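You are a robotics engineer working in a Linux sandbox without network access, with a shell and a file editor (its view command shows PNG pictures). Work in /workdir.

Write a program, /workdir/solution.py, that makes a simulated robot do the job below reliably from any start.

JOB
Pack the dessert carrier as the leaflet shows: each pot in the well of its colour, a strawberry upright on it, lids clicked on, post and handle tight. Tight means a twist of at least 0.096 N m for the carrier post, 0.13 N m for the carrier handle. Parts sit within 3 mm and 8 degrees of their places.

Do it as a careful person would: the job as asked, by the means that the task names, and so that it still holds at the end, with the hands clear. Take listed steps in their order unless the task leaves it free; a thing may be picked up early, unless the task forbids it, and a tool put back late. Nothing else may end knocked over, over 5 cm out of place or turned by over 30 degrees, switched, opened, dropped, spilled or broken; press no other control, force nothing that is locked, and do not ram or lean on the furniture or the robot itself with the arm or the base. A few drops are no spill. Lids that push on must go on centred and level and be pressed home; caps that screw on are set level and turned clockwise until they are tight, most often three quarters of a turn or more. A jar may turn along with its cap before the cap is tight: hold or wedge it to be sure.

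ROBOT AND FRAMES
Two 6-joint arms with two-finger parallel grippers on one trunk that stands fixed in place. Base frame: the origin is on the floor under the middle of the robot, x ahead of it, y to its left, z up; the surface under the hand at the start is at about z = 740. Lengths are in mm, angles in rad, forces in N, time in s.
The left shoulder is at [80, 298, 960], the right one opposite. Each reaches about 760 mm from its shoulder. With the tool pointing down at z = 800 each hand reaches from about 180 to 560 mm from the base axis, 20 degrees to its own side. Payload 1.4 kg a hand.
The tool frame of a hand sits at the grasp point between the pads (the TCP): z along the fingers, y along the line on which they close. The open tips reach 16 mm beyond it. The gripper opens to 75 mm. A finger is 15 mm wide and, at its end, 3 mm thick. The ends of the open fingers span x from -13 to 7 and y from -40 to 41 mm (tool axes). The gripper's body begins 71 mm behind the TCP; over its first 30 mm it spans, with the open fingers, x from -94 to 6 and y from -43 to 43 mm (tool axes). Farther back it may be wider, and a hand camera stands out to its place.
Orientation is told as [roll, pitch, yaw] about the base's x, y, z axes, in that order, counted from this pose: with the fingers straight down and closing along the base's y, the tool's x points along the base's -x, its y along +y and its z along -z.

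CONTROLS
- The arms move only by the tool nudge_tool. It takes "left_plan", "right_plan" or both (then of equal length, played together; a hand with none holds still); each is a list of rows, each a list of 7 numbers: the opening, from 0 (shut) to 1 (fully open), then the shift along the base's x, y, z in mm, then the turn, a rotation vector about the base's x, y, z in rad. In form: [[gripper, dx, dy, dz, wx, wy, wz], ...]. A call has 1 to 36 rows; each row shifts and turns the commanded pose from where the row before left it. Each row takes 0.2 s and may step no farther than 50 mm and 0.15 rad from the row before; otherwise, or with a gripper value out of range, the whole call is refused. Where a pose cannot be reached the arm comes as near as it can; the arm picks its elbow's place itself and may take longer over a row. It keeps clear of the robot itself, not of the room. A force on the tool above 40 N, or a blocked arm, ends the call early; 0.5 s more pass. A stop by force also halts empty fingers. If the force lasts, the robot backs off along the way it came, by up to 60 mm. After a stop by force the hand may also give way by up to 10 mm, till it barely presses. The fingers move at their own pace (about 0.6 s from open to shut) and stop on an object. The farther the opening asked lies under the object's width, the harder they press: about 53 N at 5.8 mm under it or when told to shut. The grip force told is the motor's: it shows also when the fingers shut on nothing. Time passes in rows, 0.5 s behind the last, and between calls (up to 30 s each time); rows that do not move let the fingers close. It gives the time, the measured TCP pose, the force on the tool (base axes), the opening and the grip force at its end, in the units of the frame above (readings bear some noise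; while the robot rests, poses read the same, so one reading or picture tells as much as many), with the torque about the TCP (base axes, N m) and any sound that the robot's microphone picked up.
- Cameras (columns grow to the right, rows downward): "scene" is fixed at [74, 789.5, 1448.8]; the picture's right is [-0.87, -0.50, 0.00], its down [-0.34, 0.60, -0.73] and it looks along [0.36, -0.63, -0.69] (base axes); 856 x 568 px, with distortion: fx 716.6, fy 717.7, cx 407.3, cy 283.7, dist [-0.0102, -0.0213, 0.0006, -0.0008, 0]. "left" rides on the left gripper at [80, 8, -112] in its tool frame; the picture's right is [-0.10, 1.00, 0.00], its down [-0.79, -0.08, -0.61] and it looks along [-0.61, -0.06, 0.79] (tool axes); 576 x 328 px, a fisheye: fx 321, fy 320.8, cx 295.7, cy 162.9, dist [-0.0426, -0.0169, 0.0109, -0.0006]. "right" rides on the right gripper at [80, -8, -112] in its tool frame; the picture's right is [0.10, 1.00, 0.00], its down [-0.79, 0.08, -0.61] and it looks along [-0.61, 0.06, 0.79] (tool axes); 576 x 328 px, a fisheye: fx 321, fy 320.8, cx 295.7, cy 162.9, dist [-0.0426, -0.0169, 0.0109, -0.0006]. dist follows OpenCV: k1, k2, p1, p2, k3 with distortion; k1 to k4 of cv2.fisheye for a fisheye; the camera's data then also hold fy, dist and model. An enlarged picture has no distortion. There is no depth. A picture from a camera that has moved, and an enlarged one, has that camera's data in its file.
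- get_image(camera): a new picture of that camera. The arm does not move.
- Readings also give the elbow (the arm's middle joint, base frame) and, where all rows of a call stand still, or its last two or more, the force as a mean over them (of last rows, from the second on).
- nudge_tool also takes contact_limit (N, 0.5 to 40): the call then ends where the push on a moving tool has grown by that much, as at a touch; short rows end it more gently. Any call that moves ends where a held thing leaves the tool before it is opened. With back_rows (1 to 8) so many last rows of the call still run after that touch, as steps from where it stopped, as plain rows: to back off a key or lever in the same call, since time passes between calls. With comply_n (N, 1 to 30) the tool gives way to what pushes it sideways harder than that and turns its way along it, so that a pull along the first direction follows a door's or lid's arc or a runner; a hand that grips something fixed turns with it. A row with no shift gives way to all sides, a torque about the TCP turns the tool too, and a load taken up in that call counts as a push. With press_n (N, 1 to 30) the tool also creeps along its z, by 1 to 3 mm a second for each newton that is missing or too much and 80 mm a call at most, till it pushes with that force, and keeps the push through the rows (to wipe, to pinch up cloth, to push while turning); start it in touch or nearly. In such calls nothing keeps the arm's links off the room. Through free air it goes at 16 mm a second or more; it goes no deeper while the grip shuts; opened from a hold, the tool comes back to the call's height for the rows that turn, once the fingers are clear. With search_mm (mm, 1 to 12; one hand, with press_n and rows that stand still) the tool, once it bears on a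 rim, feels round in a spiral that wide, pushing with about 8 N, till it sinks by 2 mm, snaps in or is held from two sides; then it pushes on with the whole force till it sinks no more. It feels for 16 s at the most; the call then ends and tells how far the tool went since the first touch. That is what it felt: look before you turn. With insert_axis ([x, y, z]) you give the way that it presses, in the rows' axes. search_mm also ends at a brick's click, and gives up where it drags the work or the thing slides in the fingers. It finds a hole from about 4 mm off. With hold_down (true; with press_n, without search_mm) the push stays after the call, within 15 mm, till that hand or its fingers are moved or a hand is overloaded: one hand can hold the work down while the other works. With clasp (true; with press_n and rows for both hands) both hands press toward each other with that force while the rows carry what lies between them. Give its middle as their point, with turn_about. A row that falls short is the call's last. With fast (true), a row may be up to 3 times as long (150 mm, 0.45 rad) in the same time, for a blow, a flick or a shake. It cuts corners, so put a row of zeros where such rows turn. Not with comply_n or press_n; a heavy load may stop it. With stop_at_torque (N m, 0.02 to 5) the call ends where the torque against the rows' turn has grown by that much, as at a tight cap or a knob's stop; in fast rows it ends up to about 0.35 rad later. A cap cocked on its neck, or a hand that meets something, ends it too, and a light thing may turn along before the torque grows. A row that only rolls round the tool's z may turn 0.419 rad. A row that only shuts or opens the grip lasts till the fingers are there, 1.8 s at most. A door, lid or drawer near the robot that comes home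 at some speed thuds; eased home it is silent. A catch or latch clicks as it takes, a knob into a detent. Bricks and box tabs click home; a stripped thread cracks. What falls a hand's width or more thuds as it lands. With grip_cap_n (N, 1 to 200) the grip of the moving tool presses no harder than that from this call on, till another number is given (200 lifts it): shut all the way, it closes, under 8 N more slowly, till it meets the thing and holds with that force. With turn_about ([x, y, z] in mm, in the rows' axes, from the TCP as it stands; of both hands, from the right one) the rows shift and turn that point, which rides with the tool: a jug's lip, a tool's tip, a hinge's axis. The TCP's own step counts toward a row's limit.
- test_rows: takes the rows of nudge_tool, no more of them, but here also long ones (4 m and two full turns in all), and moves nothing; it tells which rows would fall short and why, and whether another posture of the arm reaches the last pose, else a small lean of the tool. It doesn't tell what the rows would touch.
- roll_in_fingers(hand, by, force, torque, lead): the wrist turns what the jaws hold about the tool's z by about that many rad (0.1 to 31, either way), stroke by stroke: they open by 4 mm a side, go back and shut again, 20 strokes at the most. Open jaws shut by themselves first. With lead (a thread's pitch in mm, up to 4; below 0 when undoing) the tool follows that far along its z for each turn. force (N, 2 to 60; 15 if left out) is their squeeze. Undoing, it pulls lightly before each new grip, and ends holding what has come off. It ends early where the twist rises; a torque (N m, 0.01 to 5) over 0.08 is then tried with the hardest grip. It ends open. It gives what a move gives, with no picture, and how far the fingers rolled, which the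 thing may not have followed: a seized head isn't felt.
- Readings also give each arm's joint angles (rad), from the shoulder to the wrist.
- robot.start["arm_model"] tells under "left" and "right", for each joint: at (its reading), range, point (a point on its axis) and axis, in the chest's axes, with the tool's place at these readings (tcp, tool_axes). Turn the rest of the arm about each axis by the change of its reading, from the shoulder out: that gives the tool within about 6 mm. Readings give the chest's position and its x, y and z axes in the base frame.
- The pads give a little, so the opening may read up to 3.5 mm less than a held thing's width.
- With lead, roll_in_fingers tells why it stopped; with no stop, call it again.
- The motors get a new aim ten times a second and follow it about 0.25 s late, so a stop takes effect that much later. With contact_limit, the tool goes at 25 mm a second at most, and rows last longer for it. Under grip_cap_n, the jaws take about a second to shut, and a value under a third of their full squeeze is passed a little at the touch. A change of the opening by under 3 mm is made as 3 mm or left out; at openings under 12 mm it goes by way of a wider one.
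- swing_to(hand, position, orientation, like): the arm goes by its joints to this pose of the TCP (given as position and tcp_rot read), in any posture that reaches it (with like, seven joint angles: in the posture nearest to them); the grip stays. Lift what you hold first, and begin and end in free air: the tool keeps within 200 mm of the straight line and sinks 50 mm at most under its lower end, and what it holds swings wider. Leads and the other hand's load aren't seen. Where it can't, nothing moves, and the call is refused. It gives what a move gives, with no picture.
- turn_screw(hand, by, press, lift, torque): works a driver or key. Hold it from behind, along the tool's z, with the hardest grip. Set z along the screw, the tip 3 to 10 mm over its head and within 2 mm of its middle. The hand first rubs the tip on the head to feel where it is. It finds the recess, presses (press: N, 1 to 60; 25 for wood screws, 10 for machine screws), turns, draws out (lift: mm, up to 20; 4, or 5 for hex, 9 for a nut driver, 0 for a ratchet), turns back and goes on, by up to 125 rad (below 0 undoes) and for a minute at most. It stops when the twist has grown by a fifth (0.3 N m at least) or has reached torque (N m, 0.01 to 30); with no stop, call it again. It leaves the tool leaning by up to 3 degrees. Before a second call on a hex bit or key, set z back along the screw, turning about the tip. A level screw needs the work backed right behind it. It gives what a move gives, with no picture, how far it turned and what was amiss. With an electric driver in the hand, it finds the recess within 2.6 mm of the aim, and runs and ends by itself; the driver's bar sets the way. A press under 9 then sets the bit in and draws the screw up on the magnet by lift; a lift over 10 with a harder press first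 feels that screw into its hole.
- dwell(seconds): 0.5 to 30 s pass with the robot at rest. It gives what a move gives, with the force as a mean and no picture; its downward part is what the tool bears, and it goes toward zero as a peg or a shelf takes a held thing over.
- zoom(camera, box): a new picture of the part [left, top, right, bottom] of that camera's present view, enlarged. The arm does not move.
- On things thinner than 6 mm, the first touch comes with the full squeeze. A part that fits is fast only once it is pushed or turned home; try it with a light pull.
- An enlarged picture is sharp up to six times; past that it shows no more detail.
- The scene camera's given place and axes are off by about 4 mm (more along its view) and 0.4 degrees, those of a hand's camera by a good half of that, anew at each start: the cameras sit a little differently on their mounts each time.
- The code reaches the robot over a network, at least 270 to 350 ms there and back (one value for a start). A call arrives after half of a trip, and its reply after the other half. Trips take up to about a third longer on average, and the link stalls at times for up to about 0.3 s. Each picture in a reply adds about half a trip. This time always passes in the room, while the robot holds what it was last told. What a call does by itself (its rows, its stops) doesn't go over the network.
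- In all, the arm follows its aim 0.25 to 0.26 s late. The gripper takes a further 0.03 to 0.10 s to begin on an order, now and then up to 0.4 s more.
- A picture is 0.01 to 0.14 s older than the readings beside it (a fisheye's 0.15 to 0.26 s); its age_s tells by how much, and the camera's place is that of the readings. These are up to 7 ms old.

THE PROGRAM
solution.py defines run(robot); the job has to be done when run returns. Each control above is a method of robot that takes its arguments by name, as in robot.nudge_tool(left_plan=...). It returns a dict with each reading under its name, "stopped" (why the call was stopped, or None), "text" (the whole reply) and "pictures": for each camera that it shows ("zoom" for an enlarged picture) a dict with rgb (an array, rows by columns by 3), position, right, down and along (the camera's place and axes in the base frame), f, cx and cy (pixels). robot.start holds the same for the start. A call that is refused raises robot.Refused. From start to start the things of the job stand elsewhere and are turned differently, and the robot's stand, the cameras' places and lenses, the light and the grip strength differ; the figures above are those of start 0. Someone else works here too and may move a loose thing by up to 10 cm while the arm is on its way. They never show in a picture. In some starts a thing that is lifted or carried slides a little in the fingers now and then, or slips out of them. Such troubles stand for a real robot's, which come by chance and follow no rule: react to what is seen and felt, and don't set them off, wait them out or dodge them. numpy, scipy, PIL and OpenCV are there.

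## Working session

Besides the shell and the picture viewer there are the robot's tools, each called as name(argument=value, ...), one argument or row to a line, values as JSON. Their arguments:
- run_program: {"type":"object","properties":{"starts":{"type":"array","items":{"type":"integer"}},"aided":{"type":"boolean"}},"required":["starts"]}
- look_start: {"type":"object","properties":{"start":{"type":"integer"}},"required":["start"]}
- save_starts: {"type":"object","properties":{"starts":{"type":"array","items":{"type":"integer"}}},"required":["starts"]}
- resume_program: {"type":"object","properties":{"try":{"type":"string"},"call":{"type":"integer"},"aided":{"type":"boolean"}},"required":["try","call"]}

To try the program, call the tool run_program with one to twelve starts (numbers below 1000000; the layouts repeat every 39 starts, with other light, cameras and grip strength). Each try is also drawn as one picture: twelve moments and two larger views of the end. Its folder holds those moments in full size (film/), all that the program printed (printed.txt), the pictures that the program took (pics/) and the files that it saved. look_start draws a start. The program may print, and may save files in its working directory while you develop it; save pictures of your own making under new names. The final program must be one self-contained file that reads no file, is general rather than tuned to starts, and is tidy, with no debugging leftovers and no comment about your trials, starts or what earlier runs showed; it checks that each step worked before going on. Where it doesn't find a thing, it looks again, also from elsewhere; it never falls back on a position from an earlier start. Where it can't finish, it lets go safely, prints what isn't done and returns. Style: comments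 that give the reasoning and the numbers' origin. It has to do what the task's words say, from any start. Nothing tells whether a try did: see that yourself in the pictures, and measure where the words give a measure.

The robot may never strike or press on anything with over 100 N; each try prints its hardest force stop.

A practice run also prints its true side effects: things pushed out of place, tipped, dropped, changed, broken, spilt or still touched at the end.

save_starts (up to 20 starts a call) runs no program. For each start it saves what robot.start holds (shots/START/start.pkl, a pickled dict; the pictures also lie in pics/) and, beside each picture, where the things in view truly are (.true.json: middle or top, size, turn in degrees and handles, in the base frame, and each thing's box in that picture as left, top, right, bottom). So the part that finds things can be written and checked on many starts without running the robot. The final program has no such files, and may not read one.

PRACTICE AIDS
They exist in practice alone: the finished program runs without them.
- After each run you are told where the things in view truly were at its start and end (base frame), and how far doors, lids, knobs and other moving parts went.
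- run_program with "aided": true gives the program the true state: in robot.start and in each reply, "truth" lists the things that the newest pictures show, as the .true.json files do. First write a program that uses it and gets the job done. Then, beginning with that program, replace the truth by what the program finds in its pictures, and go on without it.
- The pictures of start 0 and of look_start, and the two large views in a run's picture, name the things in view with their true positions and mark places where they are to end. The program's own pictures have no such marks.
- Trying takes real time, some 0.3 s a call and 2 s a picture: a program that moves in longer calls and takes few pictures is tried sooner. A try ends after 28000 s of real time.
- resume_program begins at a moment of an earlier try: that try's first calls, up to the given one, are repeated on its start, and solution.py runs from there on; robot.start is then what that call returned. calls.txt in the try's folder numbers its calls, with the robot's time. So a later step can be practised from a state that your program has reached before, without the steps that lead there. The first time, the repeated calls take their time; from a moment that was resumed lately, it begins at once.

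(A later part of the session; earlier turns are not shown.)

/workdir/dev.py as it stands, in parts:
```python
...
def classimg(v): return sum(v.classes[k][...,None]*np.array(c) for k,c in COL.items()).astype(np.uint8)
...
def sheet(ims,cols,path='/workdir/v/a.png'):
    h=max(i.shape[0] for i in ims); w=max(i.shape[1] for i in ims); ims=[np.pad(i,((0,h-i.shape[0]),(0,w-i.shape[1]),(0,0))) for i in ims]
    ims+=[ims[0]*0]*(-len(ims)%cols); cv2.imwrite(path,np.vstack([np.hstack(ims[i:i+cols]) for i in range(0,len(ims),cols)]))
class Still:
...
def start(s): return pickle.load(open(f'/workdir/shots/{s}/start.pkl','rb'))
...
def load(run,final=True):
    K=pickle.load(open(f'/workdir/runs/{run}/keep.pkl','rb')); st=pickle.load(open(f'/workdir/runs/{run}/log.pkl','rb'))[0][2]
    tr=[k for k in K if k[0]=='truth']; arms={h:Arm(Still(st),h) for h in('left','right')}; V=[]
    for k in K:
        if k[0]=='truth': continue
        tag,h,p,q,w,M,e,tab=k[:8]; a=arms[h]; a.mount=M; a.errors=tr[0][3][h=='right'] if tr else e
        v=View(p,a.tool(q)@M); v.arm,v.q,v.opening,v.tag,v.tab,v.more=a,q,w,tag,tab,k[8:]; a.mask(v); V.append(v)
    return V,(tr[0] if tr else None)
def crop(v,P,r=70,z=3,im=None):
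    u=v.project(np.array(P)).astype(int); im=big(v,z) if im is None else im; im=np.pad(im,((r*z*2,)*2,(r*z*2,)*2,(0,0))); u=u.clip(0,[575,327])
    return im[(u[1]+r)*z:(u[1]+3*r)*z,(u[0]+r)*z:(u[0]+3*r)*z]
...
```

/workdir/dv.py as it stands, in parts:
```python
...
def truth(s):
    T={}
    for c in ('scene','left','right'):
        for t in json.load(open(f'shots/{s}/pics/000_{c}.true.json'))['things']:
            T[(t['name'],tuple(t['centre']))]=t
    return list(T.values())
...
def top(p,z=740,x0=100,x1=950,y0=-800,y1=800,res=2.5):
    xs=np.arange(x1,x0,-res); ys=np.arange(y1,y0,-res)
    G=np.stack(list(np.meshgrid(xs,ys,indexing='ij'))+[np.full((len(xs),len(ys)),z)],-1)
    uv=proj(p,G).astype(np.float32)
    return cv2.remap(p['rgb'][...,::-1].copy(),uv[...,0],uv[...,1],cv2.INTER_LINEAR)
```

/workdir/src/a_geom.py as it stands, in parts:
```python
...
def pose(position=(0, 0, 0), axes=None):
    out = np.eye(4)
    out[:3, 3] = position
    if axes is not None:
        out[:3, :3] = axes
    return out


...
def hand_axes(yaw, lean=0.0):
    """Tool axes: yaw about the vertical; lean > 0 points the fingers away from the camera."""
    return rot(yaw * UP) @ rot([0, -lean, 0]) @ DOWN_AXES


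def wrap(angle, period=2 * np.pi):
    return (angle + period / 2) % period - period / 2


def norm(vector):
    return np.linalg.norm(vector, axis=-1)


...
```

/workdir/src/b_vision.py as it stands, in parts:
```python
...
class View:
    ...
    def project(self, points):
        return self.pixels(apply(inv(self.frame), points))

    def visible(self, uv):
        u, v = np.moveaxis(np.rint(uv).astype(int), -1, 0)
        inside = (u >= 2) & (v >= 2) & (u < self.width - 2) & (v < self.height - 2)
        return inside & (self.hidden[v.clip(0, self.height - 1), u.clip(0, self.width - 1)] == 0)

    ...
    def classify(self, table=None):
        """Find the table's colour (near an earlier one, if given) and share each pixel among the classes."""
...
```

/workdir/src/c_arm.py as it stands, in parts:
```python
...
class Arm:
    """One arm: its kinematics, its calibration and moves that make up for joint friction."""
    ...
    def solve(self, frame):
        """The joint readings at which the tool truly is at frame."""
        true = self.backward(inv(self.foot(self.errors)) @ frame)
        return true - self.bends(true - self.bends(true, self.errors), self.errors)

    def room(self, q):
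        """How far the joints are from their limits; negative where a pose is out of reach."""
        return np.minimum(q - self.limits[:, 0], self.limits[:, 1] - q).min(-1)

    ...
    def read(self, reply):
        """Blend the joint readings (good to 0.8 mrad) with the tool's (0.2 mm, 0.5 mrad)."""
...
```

```bash
cd /workdir && cat src/d_things.py src/e_world.py ex5.py log_tail.py mk.sh dev.py
```

```text
# -------------------------------------------------------------------- things

GRID_STEP = 4.0
GRID = np.stack(np.meshgrid(np.arange(100, 860, GRID_STEP), np.arange(-800, 800, GRID_STEP), indexing="ij"), -1)


def ground(view, names, height):
    """The share of some colours over the grid, taken to lie at a height above the table, and where it is in view."""
    if height not in view.grids:
        uv = view.project(np.dstack([GRID, np.full(GRID.shape[:2], TABLE + height)])).astype(np.float32)
        near = norm(GRID - view.frame[:2, 3]) < 1.9 * (view.frame[2, 3] - TABLE - height)  # not at a grazing angle
        view.grids[height] = uv, (view.visible(uv) & near).astype(np.float32)
    uv, seen = view.grids[height]
    return cv2.remap(view.share(names).astype(np.float32), uv, None, cv2.INTER_LINEAR) * seen, seen


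def average(image, kernel):
    return cv2.filter2D(image, -1, kernel, borderType=cv2.BORDER_CONSTANT)


def around(reach):
    steps = np.arange(-int(reach / GRID_STEP), int(reach / GRID_STEP) + 1) * GRID_STEP
    return np.stack(np.meshgrid(steps, steps, indexing="ij"), -1)


def ring(inner, outer):
    return lambda at: (norm(at) >= inner) & (norm(at) <= outer)


def patch(half_x, half_y, x=0, y=0):
    return lambda at: (abs(at - (x, y)) <= (half_x, half_y)).all(-1)


def border(half_x, half_y, width):
    return lambda at: patch(half_x + width, half_y + width)(at) & ~patch(half_x, half_y)(at)


class Kind:
    """A kind of thing. Its frame is in the middle of its underside, z up as it stands when packed.

    bodies give its outline and solids what it hides. marks are (height, region, colours, weight):
    the weighted shares of colours in regions of level planes add up to about 1 where it stands.
    """

    def __init__(self, name, number, radius, height, bodies, marks, solids=None, period=None, rests=np.eye(4)):
        self.name, self.number, self.radius, self.height = name, number, radius, height
        self.bodies, self.marks, self.period, self.rests, self.kernels = bodies, marks, period, rests, None
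        self.solids = solids or [Body(lathe([(radius, 0), (radius, height)]))]

    def spot(self, view, least=0.5):
        """The places in a view that match the marks, best first."""
        maps = [ground(view, names, height) for height, _, names, _ in self.marks]
        if (maps[0][0] > 0.5).sum() < 5:
            return []
        area = around(1.45 * self.radius + 28)
        yaws = np.linspace(0, self.period, int(self.period * self.radius / 12), endpoint=False) if self.period else [0.0]
        # A first, rough score over all yaws at once picks the places worth a closer look.
        if self.kernels is None:
            self.kernels = np.array([[region(area @ rot(yaw * UP)[:2, :2]) for _, region, _, _ in self.marks]
                                     for yaw in yaws], np.float32)
            self.kernels /= self.kernels.sum((2, 3), keepdims=True)
        rough, found = self.score(maps, self.kernels.mean(0)), []
        for _ in range(self.number + 1):
            cell = np.array(np.unravel_index(rough.argmax(), rough.shape))
            if rough[tuple(cell)] < (0.1 if self.period else least):
                break
            rough[norm(GRID - GRID[tuple(cell)]) < max(1.5 * self.radius, 30)] = 0
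            slack = int(self.radius / 3 / GRID_STEP) if self.period else 0
            window, near = (tuple(slice(max(c - reach, 0), c + reach + 1) for c in cell)
                            for reach in (len(area) // 2 + slack, slack))
            scores, part = np.zeros((len(yaws), *rough.shape), np.float32), [(a[window], b[window]) for a, b in maps]
            for score, kernels in zip(scores, self.kernels):
                score[window] = self.score(part, kernels)
            scores = scores[(slice(None), *near)]
            k, row, column = np.unravel_index(scores.argmax(), scores.shape)
            if scores.max() > least:
                found.append((float(scores.max()), upright(*GRID[near][row, column], yaw=yaws[k]) @ self.rests))
        return sorted(found, key=lambda one: -one[0])

    def score(self, maps, kernels):
        return sum(mark[3] * average(share, kernel) / np.maximum(average(seen, kernel), 0.6)
                   for (share, seen), mark, kernel in zip(maps, self.marks, kernels))


# Sizes in mm, measured in close pictures.
PLATE_HALF, PLATE_TOP, RING_TOP, STUD_TOP = 95.0, 16.0, 28.3, 28.0
WELLS = np.array([(47.35, 47.35, PLATE_TOP), (-47.35, 47.35, PLATE_TOP), (-47.35, -47.35, PLATE_TOP), (47.35, -47.35, PLATE_TOP)])
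FLUFF_TOP, POST_SHOULDER, BOARD_TOP, MAT_TOP, PEG_OFFSET = 51.5, 93.0, 8.0, 6.0, 75.0
STEM, BAR_MIDDLE = 26.5, 35.2

RING_COLOURS = FLAVOURS + ("floor",)
WOOD, METAL, GLOOM = ("wood", "yellow"), ("white", "grey", "black", "brown"), ("black", "grey")
RINGS = [Body(lathe([(32.95, 0), (32.95, 11.7), (32.35, 12.3)], well), RING_COLOURS, ("white",), 48) for well in WELLS]
HOLES = [Hole(lathe([(27.8, 0), (27.8, 9.4), (30.8, 12.3)], well), ("white",), RING_COLOURS, 36) for well in WELLS]
PLATE = Body(rounded_box((PLATE_HALF, PLATE_HALF, 8), 3.4, (0, 0, 8)), ("white",), ("table",), 80)


def on_rings(at):
    return abs(norm(abs(at) - WELLS[0, :2]) - 30) < 5


BASE = Kind("base", 1, 95, RING_TOP, [PLATE] + RINGS + HOLES,
            [(20, on_rings, RING_COLOURS, 0.7), (20, lambda at: patch(92, 92)(at) & ~on_rings(at), ("white",), 0.6),
             (20, lambda at: patch(92, 92)(at) & ~on_rings(at), RING_COLOURS + ("table", "wood"), -0.6),
             (20, border(100, 100, 10), ("white",), -0.3)], [PLATE], np.pi / 2)
POTS = {colour: Kind(colour + " pot", 1, 27, 60, [Body(lathe([(24.9, FLUFF_TOP)]), (colour,), faint=True)],
                     [(50, ring(0, 23), (colour,), 0.85), (28, ring(0, 20), (colour,), 0.3),
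                      (50, ring(29, 40), (colour,), -0.5), (0, ring(50, 55), (colour,), -0.7)])
        for colour in FLAVOURS}
PACK = Kind("cool pack", 1, 27, 68,
            [Body(lathe([(24, 0), (27.1, 3), (27.1, 65.2), (24, 68.3)]), ("blue",), count=70),
             Hole(lathe([(9.7, 68.3)]), None, ("blue",), 24, faint=True)],
            [(66, ring(12, 25), ("blue",), 0.6), (4, ring(0, 24), ("blue",), 0.5), (66, ring(30, 40), ("blue",), -0.4)])
BERRY = Kind("strawberry", 4, 14, 30,
             [Body(lathe([(6, 0), (12, 4.5), (13.6, 10.5), (12.3, 17.6), (7.9, 24.5), (2, 30)]), ("red",), count=40)],
             [(14, ring(0, 11), ("red",), 1.0), (14, ring(22, 32), ("red", "pink", "white"), -1.0)])
LID = Kind("lid", 4, 30.5, 38,
           [Body(lathe([(31, 0), (31, 8), (30, 9)]), ("white",)), Hole(lathe([(28.4, 0), (23.8, 7.7)]), None, ("white",), 36)],
           [(7, ring(24, 30), ("white",), 1.2), (7, ring(0, 18), ("white",), -0.6), (7, ring(35, 42), ("white",), -0.6)],
           [Body(lathe([(30.5, 0), (30.5, 9), (24, 30), (12, 38)]))])
DISC = Kind("keeper disc", 1, 82, 18,
            [Body(lathe([(82.4, 0), (82.4, 3.5)]), WOOD, count=90), Body(lathe([(16, 17.5)]), WOOD, count=30, faint=True),
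             Hole(lathe([(4.3, 17.5)]), None, WOOD, 12, faint=True)],
            [(4, ring(50, 80), WOOD, 1.0), (4, ring(86, 104), WOOD, -1.5)],
            [Body(lathe([(82, 0), (82, 4), (16, 18)]))])
BOARD = Kind("board", 1, 100, BOARD_TOP, [Body(rounded_box((100, 35, 4), 1.2, (0, 0, 4)), ("green",), ("table",), 70)],
             [(6, patch(98, 33), ("green",), 1.2), (6, border(103, 38, 12), ("green",), -1.0)], period=np.pi)
BOARD.solids = BOARD.bodies
POST = Kind("post", 1, 9, 121,
            [Body(lathe([(4, 100), (4, 120), (3.2, 121)]), METAL, count=30, faint=True),
             Body(lathe([(9, 91.5), (7.6, POST_SHOULDER)]), METAL, count=24, faint=True)],
            [(118, ring(0, 4), METAL, 0.4), (106, ring(0, 4), METAL, 0.3), (93, ring(0, 8), METAL, 0.5),
             (108, ring(17, 22), METAL, -0.7)],
            [Body(lathe([(9, 0), (9, POST_SHOULDER)])), Body(lathe([(4, POST_SHOULDER), (4, 121)]))])
HANDLE_BODIES = [Body(rounded_box((36.3, 10.1, 8.8), 6, (0, 0, BAR_MIDDLE)), GLOOM), Body(lathe([(10.9, 0), (10.9, STEM)]), GLOOM, count=36)]
HANDLE = Kind("handle", 1, 36, 44, HANDLE_BODIES,
              [(11, patch(33, 7, 0, 10), GLOOM, 0.7), (11, patch(8, 10, 0, -12), GLOOM, 0.4),
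               (11, border(44, 30, 10), GLOOM, -0.9), (11, lambda at: patch(9, 9, 28, -18)(at * np.sign(at[..., :1]) ** [1, 0]), GLOOM, -0.3)],
              HANDLE_BODIES, 2 * np.pi, pose((0, -24, 11), rot([-np.radians(93), 0, 0])))
KINDS = [BASE, BOARD, POST, PACK, *POTS.values(), BERRY, LID, DISC, HANDLE]


def placed(bodies, frame):
    return [Body(apply(frame, body.points)) for body in bodies]


def locate(view, kind, frame, spread, reaches=(10, 5, 3, 2), screens=(), bodies=None):
    """Fit a thing's outline to a view, from a guess of its pose; screens are bodies, in the room, that may hide it."""
    bodies = bodies or kind.bodies
    screens = placed(screens, inv(frame)) + (bodies if kind in (HANDLE, POST) else [])
    to_camera = inv(view.frame)
    fit = Fit(lambda x: [(view, to_camera @ nudged(frame, x), bodies, screens)], np.zeros(6), spread, reaches)
    fit.frame = nudged(frame, fit.x)
    return fit


# --------------------------------------------------------------- calibration

def calibrate(arms, base_poses):
    """Fit both arms' error models, and the base's places, to all the sightings of the base."""
    size = len(ERROR_SPREAD)
    data = [[np.array(column) for column in zip(*arm.sightings)] for arm in arms]

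    def residuals(x):
        bases = np.array([upright(*place[:2], yaw=place[2]) for place in x[len(arms) * size:].reshape(-1, 3)])
        out = [x[:len(arms) * size]]
        for k, arm in enumerate(arms):
            if arm.sightings:
                q, in_camera, whiten, period = data[k]
                seen = arm.tool(q, x[k * size:(k + 1) * size] * ERROR_SPREAD) @ arm.mount @ in_camera
                turn = rotvec(seen[:, :3, :3] @ bases[period, :3, :3].transpose(0, 2, 1))
                out.append(np.einsum("nij,nj->ni", whiten, np.c_[(seen - bases[period])[:, :3, 3], turn]).ravel())
        return np.concatenate(out)

    first = np.r_[np.ravel([arm.errors / ERROR_SPREAD for arm in arms]),
                  np.ravel([(*frame[:2, 3], yaw_of(frame)) for frame in base_poses])]
    x = least_squares(residuals, first, loss="soft_l1", f_scale=2.0, x_scale="jac", max_nfev=15).x
    for k, arm in enumerate(arms):
        arm.errors = x[k * size:(k + 1) * size] * ERROR_SPREAD
    return [upright(*place[:2], yaw=place[2]) for place in x[len(arms) * size:].reshape(-1, 3)]


def note_sighting(view, frame, cover, period):
    """Keep a sighting of the base; joint play adds about 0.8 mm and 3 mrad to the fit's own doubt."""
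    whiten = np.linalg.inv(np.linalg.cholesky(cover + np.diag([0.8, 0.8, 0.6, 0.003, 0.003, 0.003]) ** 2))
    view.arm.sightings.append((view.q, inv(view.frame) @ frame, whiten, period))


def keep(tag,v): KEEP.append((tag,v.arm.name,v.picture,v.q,v.opening,v.arm.mount.copy(),v.arm.errors.copy(),v.arm.table))
def go(a,T,tag=''):
    q=a.solve(T); a.glide(a.sweep(a.q,q)); say('go',tag,a.name,gap(a.tool(),T)*[1,1,1,57,57,57],(a.q-q)*1e3)
def run(robot):
    arms=[Arm(robot,h) for h in('left','right')]
    def at(a,az,r,z,lean,rel=0): az=-a.side*az; return pose(a.root*[1,1,0]+r*heading(az)+z*UP,hand_axes(az+rel,lean))
    for a in arms: go(a,at(a,.5,220,1020,0))
    views=[]
    for a in arms:
        V=[]
        for az,r,z,lean in((.65,220,1020,0.),(.55,360,1020,.45),(0,360,1020,.45),(-.05,220,1020,0),(-.75,260,1020,0),(-.6,400,1020,.4)):
            go(a,at(a,az,r,z,lean)); V.append(a.look())
        a.calibrate_mount(V[1:4]); views+=V; say(a.mount[:3,3])
        for v in V: keep('survey',v); v.frame=a.tool(v.q)@a.mount
        go(a,at(a,.5,220,1020,0))
    sc=[spot_base(v) for v in views]; say([round(float(s[0]),1) for s in sc]); base=max(sc,key=lambda s:s[0])[1]; B=[PLATE]+RINGS+HOLES
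    def sight(v,wide):
        T0=base
        if wide:
            s,T=spot_base(v)
            if s<1 or norm(T[:2,3]-base[:2,3])>70: return
            T0=upright(*T[:2,3],yaw=yaw_of(base)+wrap(yaw_of(T)-yaw_of(base),np.pi/2))
        f=Fit(lambda x:[(v,inv(v.frame)@nudged(T0,x),B,[])],np.zeros(6),[20]*3+[.15]*3,(12,8,5,3,2)); say('base',round(f.support,2),f.count,gap(nudged(T0,f.x),base)*[1,1,1,57,57,57])
        if f.support>.5 and f.count>100: note_sighting(v,nudged(T0,f.x),f.cover,0)
    for v in views: sight(v,True)
    base=calibrate(arms,[base])[0]
    for a in arms:
        to=base[:3,3]-a.root; az=np.arctan2(to[1],to[0])
        for rel,z,lean in((-1.1,960,.3),(0,930,.25),(1.1,960,.3),(0,990,.0)):
            for more in np.arange(0,.8,.1):
                R=hand_axes(az+rel*(1-more),lean+more); ray=R@[-.35,0,1]; cam=base[:3,3]+ray*(z+90-TABLE)/ray[2]; T=pose(cam-R@[80,0,-112],R)
                if a.room(a.solve(T))>0 and T[2,3]>900: break
            else: continue
            go(a,T,'cal'); v=a.look(); keep('cal',v); sight(v,True); base=calibrate(arms,[base])[0]
        go(a,at(a,.5,220,1020,0)); say(a.errors*np.r_[[1e3]*10,1,1,1,1e3,1e3,1e3])
    T={}
    for n,k,r in robot.L:
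        for t in r.get('truth',[]): T[(t['name'],tuple(t['centre']))]=t
    KEEP.append(('truth',list(T.values()),base,[a.errors for a in arms])); done=set()
    tb=[t for t in T.values() if t['name']=='carrier base'][-1]; off=base[:2,3]-tb['centre'][:2]; say('base',base[:2,3],tb)
    for a in arms:
        for t in T.values():
            p=np.r_[t['centre'][:2]+off,TABLE+t['size'][2]]; kind=t['name'] if 'choc' in t['name'] else t['name'].split()[-1]
            if kind in done or kind=='base' or (p[1]>0)!=(a.name=='left'): continue
            done.add(kind); to=p-a.root; az=np.arctan2(to[1],to[0]); go(a,pose(a.tool()[:3,3]*[1,1,0]+990*UP,a.tool()[:3,:3]))
            for rel in(-.7,.7):
                for lean in(.26,.4,.55,.7):
                    G=pose(p+UP*45,hand_axes(az+rel*(.7-lean)/.44,lean)); G[2,3]=max(G[2,3],860 if p[1]>-150 else 905)
                    if a.room(a.solve(G))>0: break
                else: continue
                go(a,G,kind); say('settle',a.settle(G)*[1,1,1,57,57,57]); keep(t['name']+str(list(p[:2])),a.look())
                a.glide(a.line(a.tool(),shifted(G,a.tool()[:3,2]*-70)))
        go(a,at(a,.5,220,1020,0)); say(a.lag_model*1e3)


import pickle as _pk, time as _tm, traceback as _tb
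np.set_printoptions(linewidth=200,suppress=True,precision=2)
class _Log:
    def __init__(s,r): s._r=r; s.start=r.start; s.Refused=r.Refused; s.L=[('start',{},r.start)]; s.f=open('dev.txt','w')
    def __getattr__(s,n):
        f=getattr(s._r,n)
        def g(**k):
            r=f(**k); s.L.append((n,k,r)); return r
        return g
    def say(s,*a): print(len(s.L)-1,*a,file=s.f,flush=True)
_run=run
def run(robot):
    global say,KEEP
    L=_Log(robot); say=L.say; KEEP=[]; t=_tm.time()
    try: _run(L)
    except Exception: say(_tb.format_exc()); print(_tb.format_exc()[-700:])
    finally:
        _pk.dump(L.L,open('log.pkl','wb')); _pk.dump(KEEP,open('keep.pkl','wb')); print('real',round(_tm.time()-t),'cpu',round(_tm.process_time()),'calls',len(L.L))
#!/bin/sh
cat src/*.py "$@" log_tail.py > solution.py && python3 -m py_compile solution.py && wc -l solution.py
import glob,pickle,time,json,os,sys
exec(''.join(open(f).read() for f in sorted(glob.glob('/workdir/src/*.py'))))
np.set_printoptions(linewidth=200,suppress=True,precision=2)
COL=dict(table=(170,140,110),white=(255,255,255),black=(0,0,0),grey=(110,110,110),yellow=(0,255,255),pink=(200,150,255),purple=(200,0,160),brown=(20,60,120),red=(0,0,255),blue=(255,60,0),wood=(90,170,210),green=(80,200,80),floor=(0,120,255))
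def classimg(v): return sum(v.classes[k][...,None]*np.array(c) for k,c in COL.items()).astype(np.uint8)
def big(v,z=2): return cv2.resize(v.picture['rgb'][...,::-1].copy(),None,fx=z,fy=z,interpolation=cv2.INTER_CUBIC)
def dots(im,uv,z,col,r=12):
    for a in uv:
        if np.isfinite(a).all() and abs(a).max()<5000: cv2.circle(im,tuple(int(t) for t in((a+.5)*z-.5)*16),r,col,-1,cv2.LINE_AA,4)
def draw(f,z=2,k=0,im=None):
    v,fr=f.place(f.x)[k][:2]; im=big(v,z) if im is None else im
    for i,P,uv,n,c in f.seen:
        if i==k: dots(im,uv,z,(0,0,255),14); dots(im,v.pixels(apply(fr,P)),z,(0,255,0))
    return im
def sheet(ims,cols,path='/workdir/v/a.png'):
    h=max(i.shape[0] for i in ims); w=max(i.shape[1] for i in ims); ims=[np.pad(i,((0,h-i.shape[0]),(0,w-i.shape[1]),(0,0))) for i in ims]
    ims+=[ims[0]*0]*(-len(ims)%cols); cv2.imwrite(path,np.vstack([np.hstack(ims[i:i+cols]) for i in range(0,len(ims),cols)]))
class Still:
    class Refused(Exception): pass
    def __init__(s,st): s.start=st
    def get_image(s,camera): return s.start
def start(s): return pickle.load(open(f'/workdir/shots/{s}/start.pkl','rb'))
DEG=np.array([1,1,1,57.3,57.3,57.3])
def load(run,final=True):
    K=pickle.load(open(f'/workdir/runs/{run}/keep.pkl','rb')); st=pickle.load(open(f'/workdir/runs/{run}/log.pkl','rb'))[0][2]
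    tr=[k for k in K if k[0]=='truth']; arms={h:Arm(Still(st),h) for h in('left','right')}; V=[]
    for k in K:
        if k[0]=='truth': continue
        tag,h,p,q,w,M,e,tab=k[:8]; a=arms[h]; a.mount=M; a.errors=tr[0][3][h=='right'] if tr else e
        v=View(p,a.tool(q)@M); v.arm,v.q,v.opening,v.tag,v.tab,v.more=a,q,w,tag,tab,k[8:]; a.mask(v); V.append(v)
    return V,(tr[0] if tr else None)
def crop(v,P,r=70,z=3,im=None):
    u=v.project(np.array(P)).astype(int); im=big(v,z) if im is None else im; im=np.pad(im,((r*z*2,)*2,(r*z*2,)*2,(0,0))); u=u.clip(0,[575,327])
    return im[(u[1]+r)*z:(u[1]+3*r)*z,(u[0]+r)*z:(u[0]+3*r)*z]
def tagxy(v): return eval(v.tag[v.tag.index('['):])
```

```bash
cd /workdir && cat t_det.py dv.py; ls runs; cat runs/009_start0/dev.txt | head -60; cat start0/pics/000_scene.true.json 2>/dev/null | head -c 2500; ls start0/pics; ls shots/0 shots/0/pics
```

```text
exec(open('dev.py').read())
NAME={'carrier base':BASE,'strawberry fluff pot':POTS['pink'],'lemon fluff pot':POTS['yellow'],'chocolate fluff pot':POTS['brown'],'blueberry fluff pot':POTS['purple'],'small strawberry':BERRY,'cool pack':PACK,'keeper disc':DISC,'dome lid':LID,'carrier post':POST}
R={k.name:[] for k in KINDS}; TT=np.zeros(len(KINDS)); I={}; n=0
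for s in(0,3,5,8,12,17,26):
    V,tr=load(f'009_start{s}'); tb=[t for t in tr[1] if t['name']=='carrier base'][0]; off=tr[2][:2,3]-tb['centre'][:2]
    for j,v in enumerate(V[:20]):
        v.classify(v.tab); n+=1
        for i,k in enumerate(KINDS):
            t=time.time(); C=k.spot(v,.4); TT[i]+=time.time()-t; P=[np.array(t['centre'][:2])+off for t in tr[1] if NAME.get(t['name']) is k]
            for sc,T in C:
                if k is POST: T=shifted(T,0*UP)
                f=locate(v,k,T,[6,6,2,.005,.005,.1 if k.period else 1e-6],(6,4,2.5)); d=min([norm(f.frame[:2,3]-p) for p in P]+[999])
                R[k.name].append((s,j,sc,f.support,f.count,d,*f.frame[:2,3]))
                if k in(BOARD,HANDLE) and sc>.7 and f.support>.3 and f.count>20: I.setdefault(k.name,[]).append((s,j,f.frame))
        v.classes={};v.grids={};v.colour=None
print(TT/n); pickle.dump((R,I),open('v/det.pkl','wb'))
for k,r in R.items():
    r=np.array(r); g=r[:,5]<22
    pc=lambda a:np.percentile(a,[5,25,50,95]) if len(a) else ''
    print(k,'true',g.sum(),pc(r[g,2]),pc(r[g,3]),'d',pc(r[g,5]),'| false',(~g).sum(),pc(r[~g,2]),pc(r[~g,3]),'both',((r[:,2]>.6)&(r[:,3]>.45)&g).sum(),((r[:,2]>.6)&(r[:,3]>.45)&~g).sum())
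import json,pickle,numpy as np,cv2
def truth(s):
    T={}
    for c in ('scene','left','right'):
        for t in json.load(open(f'shots/{s}/pics/000_{c}.true.json'))['things']:
            T[(t['name'],tuple(t['centre']))]=t
    return list(T.values())
def start(s): return pickle.load(open(f'shots/{s}/start.pkl','rb'))
def proj(p,X):
    X=np.asarray(X,float)-np.array(p['position'])
    x,y,z=X@np.array(p['right']),X@np.array(p['down']),X@np.array(p['along'])
    m=p.get('model'); d=p.get('dist')
    if m=='fisheye':
        r=np.hypot(x,y); th=np.arctan2(r,z); t2=th*th
        k=th*(1+t2*(d[0]+t2*(d[1]+t2*(d[2]+t2*d[3]))))/np.maximum(r,1e-9); u,v=x*k,y*k
    else:
        u,v=x/z,y/z
        if m:
            r2=u*u+v*v; k=1+r2*(d[0]+r2*(d[1]+r2*d[4]))
            u,v=u*k+2*d[2]*u*v+d[3]*(r2+2*u*u),v*k+d[2]*(r2+2*v*v)+2*d[3]*u*v
    return np.stack([p['cx']+p['f']*u,p['cy']+p.get('fy',p['f'])*v],-1)
def top(p,z=740,x0=100,x1=950,y0=-800,y1=800,res=2.5):
    xs=np.arange(x1,x0,-res); ys=np.arange(y1,y0,-res)
    G=np.stack(list(np.meshgrid(xs,ys,indexing='ij'))+[np.full((len(xs),len(ys)),z)],-1)
    uv=proj(p,G).astype(np.float32)
    return cv2.remap(p['rgb'][...,::-1].copy(),uv[...,0],uv[...,1],cv2.INTER_LINEAR)
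002_start1
004_start0
005_start2
006_start0
006_start8
007_start25
007_start9
008_start10
008_start15
008_start2
009_start0
009_start12
009_start17
009_start20
009_start26
009_start3
009_start5
009_start8
1 go  left [-2.13 -2.37 -1.68 -0.23  0.66  0.23] [ 4.59 -1.58 10.46  3.2   1.93  8.72]
2 go  right [-1.7   1.36 -0.87  0.13  0.24 -0.05] [ 1.27 -4.27  8.52  0.61 -0.04  2.21]
3 go  left [-0.13  0.26 -2.3  -0.29  0.58 -0.12] [ 0.58  8.85  2.55 -0.24  2.07 -1.59]
5 go  left [-2.82 -2.83 -4.52 -0.66  0.87  0.13] [ 2.14  0.84 12.34  5.91  0.18  4.76]
7 go  left [ 0.67 -0.54  1.07  0.11 -0.41 -1.44] [  0.07  -3.53   1.46  -4.98  -9.31 -23.46]
9 go  left [ 0.82  0.59  2.59  0.09 -0.69  0.06] [-1.23 -6.24 -6.36  0.51  2.13 -0.19]
11 go  left [-1.3  -0.35 -0.84 -0.15  0.84 -0.74] [ -0.87   5.    -0.66   4.77 -11.89 -13.89]
13 go  left [ 1.01 -0.39  0.31  0.12  0.    0.51] [ 0.68  5.93 -9.34  4.59  5.32  8.28]
14 [  78.82    6.95 -110.71]
15 go  left [ 1.15  1.25  2.3   0.23 -0.19 -0.16] [ -0.35   3.   -13.     5.06   1.97  -3.23]
16 go  right [ 0.6  -0.41 -1.41  0.09  0.31  0.23] [ 2.09  6.58  0.13 -1.52  2.04 -1.93]
18 go  right [-0.66  1.41 -3.07  0.44  0.41 -0.08] [ 1.32  3.01  6.37  0.74 -1.35  3.66]
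20 go  right [ 1.28 -1.38  4.09 -0.1  -0.68 -0.05] [-3.26 -4.11 -8.68  0.87  0.46 -2.94]
22 go  right [-1.1  -0.   -0.95  0.32  0.13 -0.15] [-3.82 -2.82  6.95 -2.03 -5.67 -1.15]
24 go  right [ 0.46  0.17 -0.94  0.02  0.15 -0.07] [-1.92  2.8   0.89 -1.94 -2.01 -0.65]
26 go  right [-0.3  -0.12 -0.94  0.03  0.16 -0.77] [ 0.15  0.11  3.21 -1.22  3.46 13.3 ]
27 [  77.69   -7.15 -110.11]
28 go  right [-0.49  1.16  0.86 -0.    0.   -0.16] [ 2.53 -3.25 -0.27  3.52  0.07  5.38]
28 [1.7, 0.8, 1.6, 1.6, 1.8, 1.0, 1.0, 0.9, 1.9, 2.1, 2.5, 2.7]
28 base 0.88 239 [  9.92 -18.03   1.91  -4.38   2.4    0.15]
28 base 0.89 212 [-23.72  -2.74 -11.44  -2.23   4.63  -0.77]
28 base 0.8 193 [-21.6    4.17 -21.66  -1.88   4.58   0.23]
28 base 0.85 262 [-30.76  40.42 -24.52   2.15   5.86   0.34]
28 base 0.79 234 [ -3.2    3.72 -19.91  -2.     0.65  -1.96]
28 base 0.72 230 [-13.88   0.17 -20.43  -2.67   1.    -1.16]
28 base 0.79 275 [ 2.63  6.56 -5.26 -0.92 -0.64 -0.75]
28 base 0.87 308 [ 3.46  4.52 -5.73 -0.97 -0.61 -2.37]
29 go cal left [ 0.1  -0.05  0.21  0.07 -0.17 -0.05] [ 0.59 -2.37  2.67 -3.01  1.11 -0.46]
30 base 0.78 304 [-2.58 -0.78  1.72  0.11 -0.    0.07]
31 go cal left [ 1.01  1.19  1.38  0.08 -0.18  0.01] [-2.47 -1.03 -3.71  2.65  2.12 -2.85]
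32 base 0.92 324 [0.44 1.37 1.89 0.19 0.26 0.13]
33 go cal left [-0.79 -0.84  0.03 -0.15  0.09 -0.13] [ 1.62 -0.66  0.49 -1.61 -2.74 -0.51]
34 base 0.79 306 [ 2.48 -0.35 -0.05 -0.09 -0.03  0.09]
35 go cal left [ 1.52 -0.29 -0.41 -0.11 -0.19 -0.17] [-1.12  2.21 -1.69 -4.4  -0.96 -4.02]
36 base 0.94 336 [-1.08  2.59  0.73  0.1   0.4   0.29]
37 go  left [ 2.51  2.29 -0.81  0.54 -0.42  1.19] [ -3.51   2.3   -0.91 -12.29   5.05  17.12]
37 [ 23.37   5.46 -17.26 -59.59  31.59 -34.79   0.8   -1.54   3.04 -10.44  -0.38   1.25  -0.86  -6.81 -14.39  -2.03]
38 go cal right [-1.28  0.63  1.37  0.17  0.34  0.16] [ 0.68  0.29 -7.32  4.66 -6.74 -1.63]
39 base 0.75 292 [-1.25  1.92  2.43  0.44 -0.15  0.1 ]
40 go cal right [ 1.93 -1.29 -1.62  0.43 -0.07 -0.24] [ -6.27  -7.54  20.96 -19.03  -5.5   -0.66]
41 base 0.91 308 [-3.87 -2.39 -2.51 -0.06  0.36 -0.27]
42 go cal right [ 1.24 -1.2  -0.21 -0.51  0.12 -0.08] [  0.6    8.01 -13.41   6.87   9.1    1.41]
43 base 0.75 292 [ 0.78  1.79  1.55  0.12 -0.09 -0.15]
44 go cal right [ 0.15 -0.13  0.07 -0.27 -0.08 -0.07] [ 1.42  2.36 -4.14  3.52  5.16  1.09]
45 base 0.88 331 [-0.94  1.48 -0.78  0.18 -0.15  0.05]
46 go  right [-1.9  -0.76  1.74 -0.62  0.48 -0.9 ] [-0.07 -1.98 -4.59  8.89 13.57 15.65]
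46 [-39.63   9.    -7.8   -1.26 -47.66  -5.15   0.59  -0.18   5.69 -11.94   0.52  -0.81   0.3   -8.9  -20.22  -3.24]
46 base [503.42  54.18] {'name': 'carrier base', 'centre': [488.0, 64.0, 754.0], 'size': [190.0, 190.0, 28.0], 'yaw': -92.0, 'tilt': 0, 'foot_top_z': [740.0, 768.0]}
47 go  left [ 0.34  1.61  0.45  0.13 -0.04  0.  ] [-3.68  2.56 -4.59  0.34  1.66 -3.65]
48 go pot left [-1.7  -1.83  0.41  0.48 -0.   -0.91] [  3.62 -11.04  19.53  -8.51  -1.57 -14.92]
51 settle [ 0.18  0.07 -1.71 -0.63  0.47  0.7 ]
54 go pot left [-4.77 -1.52 -3.92  0.07  1.3  -0.2 ] [ 2.64  1.25  2.54 19.02  0.41 -1.25]
56 settle [ 0.14  0.18  0.92 -0.18  0.12  0.01]
59 go  left [ 1.38 -0.81 -6.52  0.1   0.51 -0.  ] [ 2.07 14.31 -3.16 -2.26  2.71  0.5 ]
60 go strawberry left [-0.19  1.31 -0.26 -0.02  0.02  0.24] [-3.38 -0.66  2.07 -1.32 -0.09  0.92]
64 settle [-0.21 -0.92  0.15  0.5  -0.03 -0.33]
67 go strawberry left [-1.65 -0.   -0.48  0.04  0.37 -0.23] [ 0.46  0.19  1.37  4.36 -0.66 -3.6 ]
70 settle [ 0.34 -0.24  0.15 -0.   -0.06  0.16]
73 go  left [-0.12 -0.3  -2.5  -0.03  0.38 -0.09] [ 0.15  5.24  2.23 -1.11 -1.68 -1.04]
74 go pack left [-0.07 -0.46 -0.65 -0.06  0.26  0.3 ] [ 1.05  4.36 -5.28  4.61  1.8   6.13]
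000_left.json
000_left.png
000_right.json
000_right.png
000_scene.json
000_scene.png
shots/0:
pics
start.pkl

shots/0/pics:
000_left.json
000_left.png
000_left.true.json
000_right.json
000_right.png
000_right.true.json
000_scene.json
000_scene.png
000_scene.true.json
```

View /workdir/start0/pics/000_scene.png

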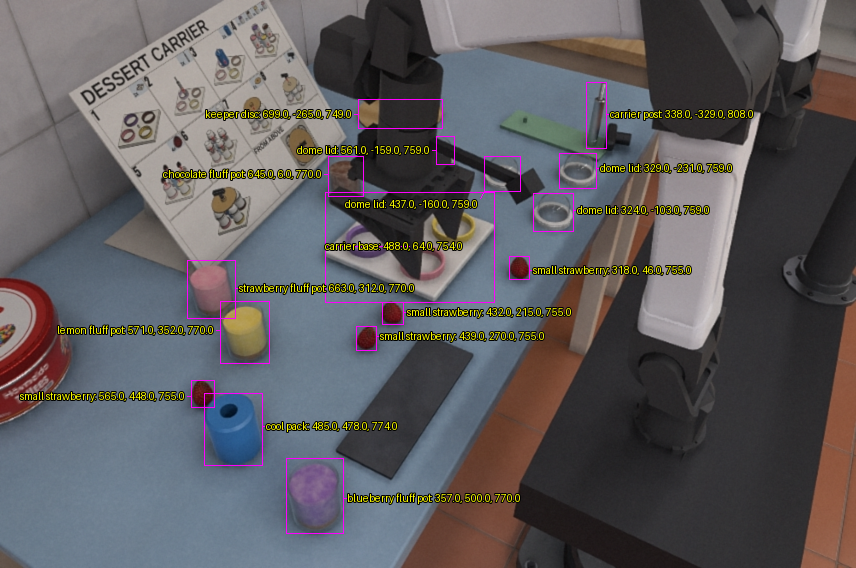

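```bash
cd /workdir && cat > t_lay.py <<'E'
exec(open('dev.py').read()); import dv
st=start(0); print(np.array(st['arm_model']['right']['range']).T, np.array(st['arm_model']['left']['range']).T)
a=Arm(Still(st),'right')
for z in(790,850,915,960,1000):
    print(z,[ (lambda r:(r.min(),r.max()) if len(r) else None)(np.array([r for r in range(60,760,10) if a.room(a.solve(pose(a.root*[1,1,0]+[r,0,z],hand_axes(0,l))))>0])) for l in(-.3,0,.26,.52,.87)])
for s in range(39):
    T=dv.truth(s); b=[t for t in T if t['name']=='carrier base']
    if not b: print(s,'no base'); continue
    c=np.array(b[0]['centre'][:2]); d=[norm(c-[60,y]) for y in(300,-300)]
    near=[(t['name'].split()[-1][:5],int(t['centre'][0]),int(t['centre'][1])) for t in T if t['name']!='carrier base' and t['centre'][0]<520 and abs(t['centre'][1])<135]
    print(s,c.astype(int),int(wrap(b[0]['yaw'],90)),np.array(d).astype(int),near)
E
python3 t_lay.py | sed 's/np.int64//g'
```

```text
[[-2.58 -1.54  0.    0.03 -1.54  0.03 -2.06]
 [ 3.02  2.06  0.    3.05  1.54  3.11  2.06]] [[-2.58 -1.54  0.    0.03 -1.54  0.03 -2.06]
 [ 3.02  2.06  0.    3.05  1.54  3.11  2.06]]
790 [((60), (400)), ((60), (480)), ((100), (540)), ((180), (600)), ((270), (680))]
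850 [((60), (380)), ((60), (460)), ((60), (530)), ((70), (590)), ((230), (670))]
915 [((60), (320)), ((60), (430)), ((60), (500)), ((60), (570)), ((140), (660))]
960 [((80), (240)), ((60), (390)), ((60), (480)), ((60), (550)), ((100), (640))]
1000 [None, ((120), (330)), ((80), (460)), ((60), (530)), ((100), (630))]
0 [488  64] -2 [488 561] [('straw', 318, 46), ('lid', 324, -103)]
1 [363  88] 2 [369 492] [('disc', 497, -133), ('lid', 356, -84), ('lid', 200, 89)]
2 [466 -43] 3 [531 480] [('straw', 315, 45), ('pot', 471, 122), ('straw', 297, -89)]
3 [500 105] 26 [481 598] [('lid', 292, 31), ('lid', 237, -63), ('lid', 381, -112)]
4 [444 -79] 0 [539 443] [('pot', 465, 111), ('straw', 390, 86), ('lid', 279, 22)]
5 [443  56] 31 [454 522] [('pot', 251, 124), ('straw', 182, 99), ('lid', 242, 34)]
6 [477  65] -33 [478 554] [('straw', 277, 122), ('lid', 284, -124), ('lid', 289, -18), ('lid', 387, -132)]
7 [424  50] 0 [441 504] [('lid', 365, -109), ('lid', 262, 66), ('lid', 270, -70)]
8 [375 -35] 35 [459 411] []
9 [410 -34] -3 [483 439] [('straw', 267, 46)]
10 [294  18] 31 [366 394] [('pot', 510, -44), ('pot', 474, 53)]
11 [432 110] -2 [417 553] [('lid', 270, 126), ('lid', 267, 1), ('lid', 320, -116)]
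12 [524  50] 0 [527 581] [('lid', 433, -104), ('lid', 371, -13)]
13 [493  71] 4 [489 570] [('straw', 339, 132), ('straw', 274, 118), ('straw', 360, -1), ('lid', 347, -93), ('lid', 272, 40)]
14 [445  58] -2 [454 525] [('pot', 263, 131), ('straw', 247, 34), ('lid', 253, -118)]
15 [423 -72] -8 [519 428] [('pot', 503, 103), ('straw', 424, 73)]
16 [483  80] 3 [476 568] [('straw', 330, 80), ('lid', 311, -9)]
17 [513 -55] -12 [575 515] [('straw', 361, 52), ('straw', 360, -28), ('lid', 335, -105)]
18 [453  93] -1 [444 555] [('lid', 447, -107), ('lid', 299, 110), ('lid', 333, -127)]
19 [399  39] -7 [427 479] [('straw', 249, 105), ('straw', 217, -28), ('lid', 236, -123), ('lid', 329, -127)]
20 [513 102] -10 [494 605] [('lid', 318, -71), ('lid', 423, -118)]
21 [466  91] 3 [456 563] [('lid', 285, -70), ('lid', 282, 40)]
22 [443 -50] -28 [518 457] [('straw', 415, 112), ('straw', 281, -109)]
23 [326  66] 19 [354 452] [('lid', 345, -122)]
24 [415 141] 1 [388 566] [('lid', 300, -7), ('lid', 280, -119), ('lid', 381, -17), ('lid', 388, -120)]
25 [513 -26] -8 [558 529] [('straw', 344, -26), ('straw', 485, 124), ('lid', 355, -118)]
26 [469  92] 0 [458 566] [('lid', 315, -2), ('lid', 334, -118), ('lid', 433, -86)]
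27 [517  19] -1 [536 557] [('straw', 381, 88), ('lid', 352, -101), ('lid', 345, 17)]
28 [482  88] -7 [472 573] [('straw', 328, 55), ('lid', 302, -45)]
29 [461 -16] -3 [510 491] [('straw', 317, -72)]
30 [429  33] -1 [455 497] [('lid', 275, 55), ('lid', 270, -37)]
31 [443  61] -1 [451 526] [('lid', 277, 47), ('lid', 383, -110)]
32 [524  50] 0 [527 581] [('straw', 358, 105), ('lid', 363, -3)]
33 [626  54] 2 [617 667] [('pot', 377, 128), ('straw', 465, 119), ('lid', 460, 15), ('lid', 370, 31)]
34 [451 -24] 2 [507 478] [('straw', 394, 133), ('lid', 268, -42)]
35 [511 102] 4 [492 604] [('lid', 440, -56), ('lid', 361, 102)]
36 [474   0] 0 [511 511] [('straw', 289, 104), ('straw', 312, 33), ('lid', 325, -98)]
37 [465  32] -2 [485 523] [('straw', 321, 65), ('lid', 308, -8)]
38 [ 424 -100] 0 [540 415] [('straw', 403, 121), ('straw', 445, 56), ('lid', 270, -95)]
```

```bash
cd /workdir && cat > t_top.py <<'E'
import dv,cv2,numpy as np
ims=[]
for s in (1,4,6,7,11,13,14,16,19,21,22,23):
    p=dv.start(s)['pictures']['scene']; im=dv.top(p,740,150,1000,-750,750,3.2)
    for y in(300,-300):
        for r in(490,): cv2.circle(im,(int((750-y)/3.2),int((1000-60)/3.2)),int(r/3.2),(0,255,0),1)
    cv2.putText(im,str(s),(5,20),0,.7,(255,255,255),2); ims.append(im)
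cv2.imwrite('v/a.png',np.vstack([np.hstack(ims[i:i+3]) for i in range(0,12,3)]))
E
python3 t_top.py
```

```text
(no output)
```

View /workdir/v/a.png

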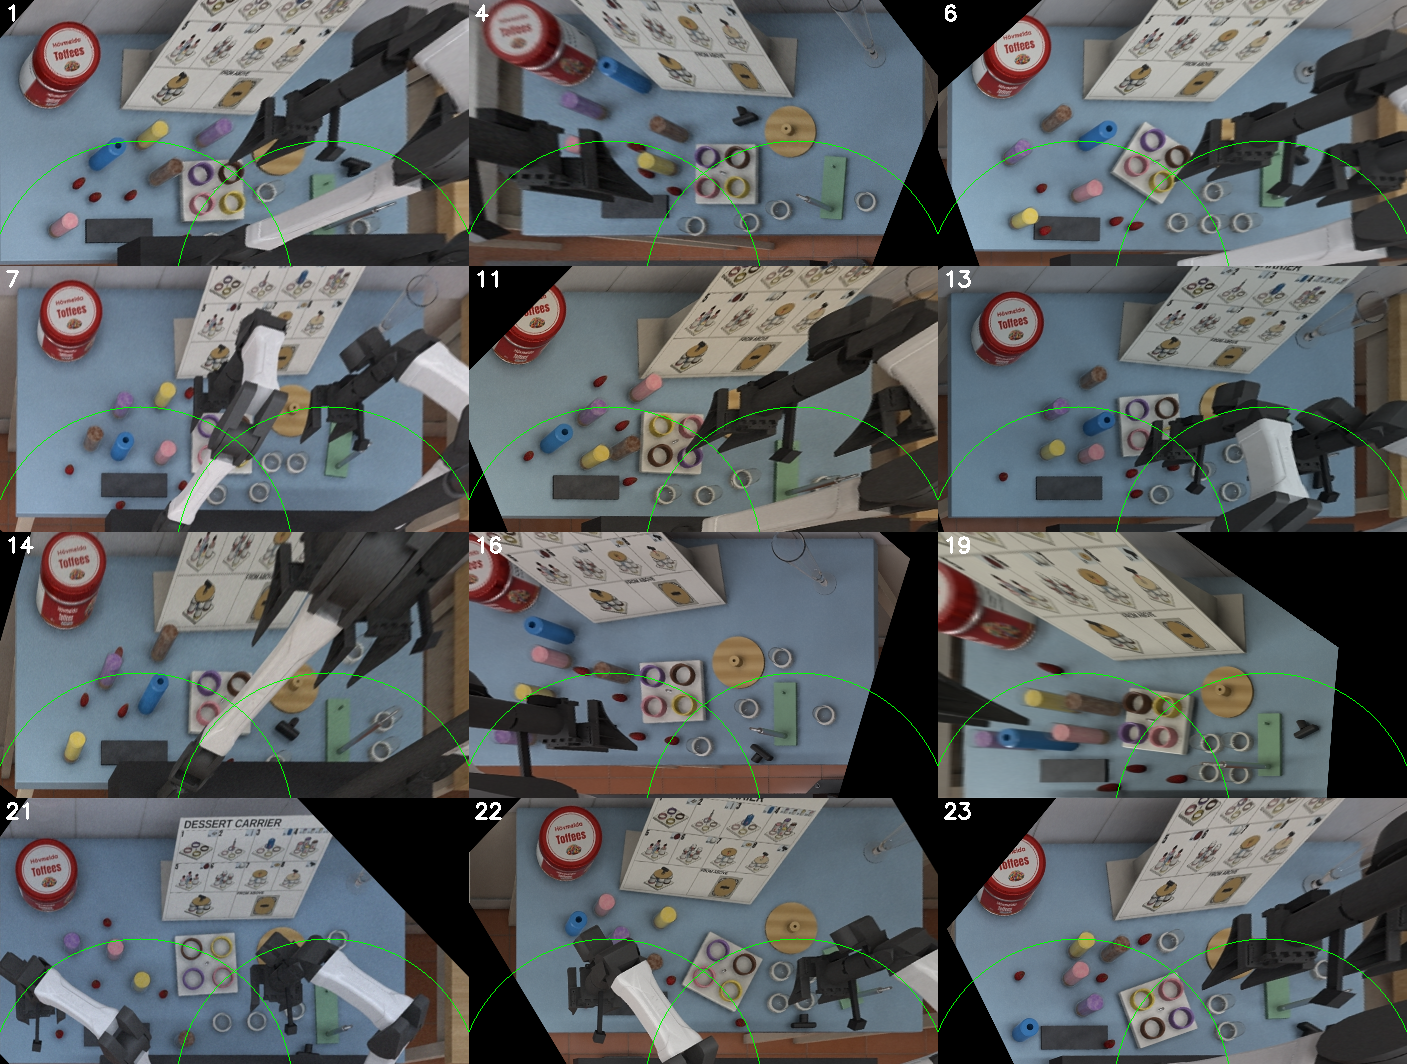

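```bash
cd /workdir && cat > t_post.py <<'E'
exec(open('dev.py').read())
ims=[]
for s in(0,3,8,12,17,26):
    V,tr=load(f'009_start{s}'); tb=[t for t in tr[1] if t['name']=='carrier base'][0]; off=tr[2][:2,3]-tb['centre'][:2]
    p=[t for t in tr[1] if t['name']=='carrier post'][0]; P=np.r_[p['centre'][:2]+off,815]
    vs=[v for v in V if 'post' in v.tag][:1]+[v for v in V[6:12] if v.visible(v.project(P))][:1]
    for v in vs:
        v.classify(v.tab); ims.append(np.vstack([crop(v,P,58,2),crop(v,P,58,2,cv2.resize(classimg(v),None,fx=2,fy=2))]))
sheet(ims,6)
E
python3 t_post.py
```

```text
(no output)
```

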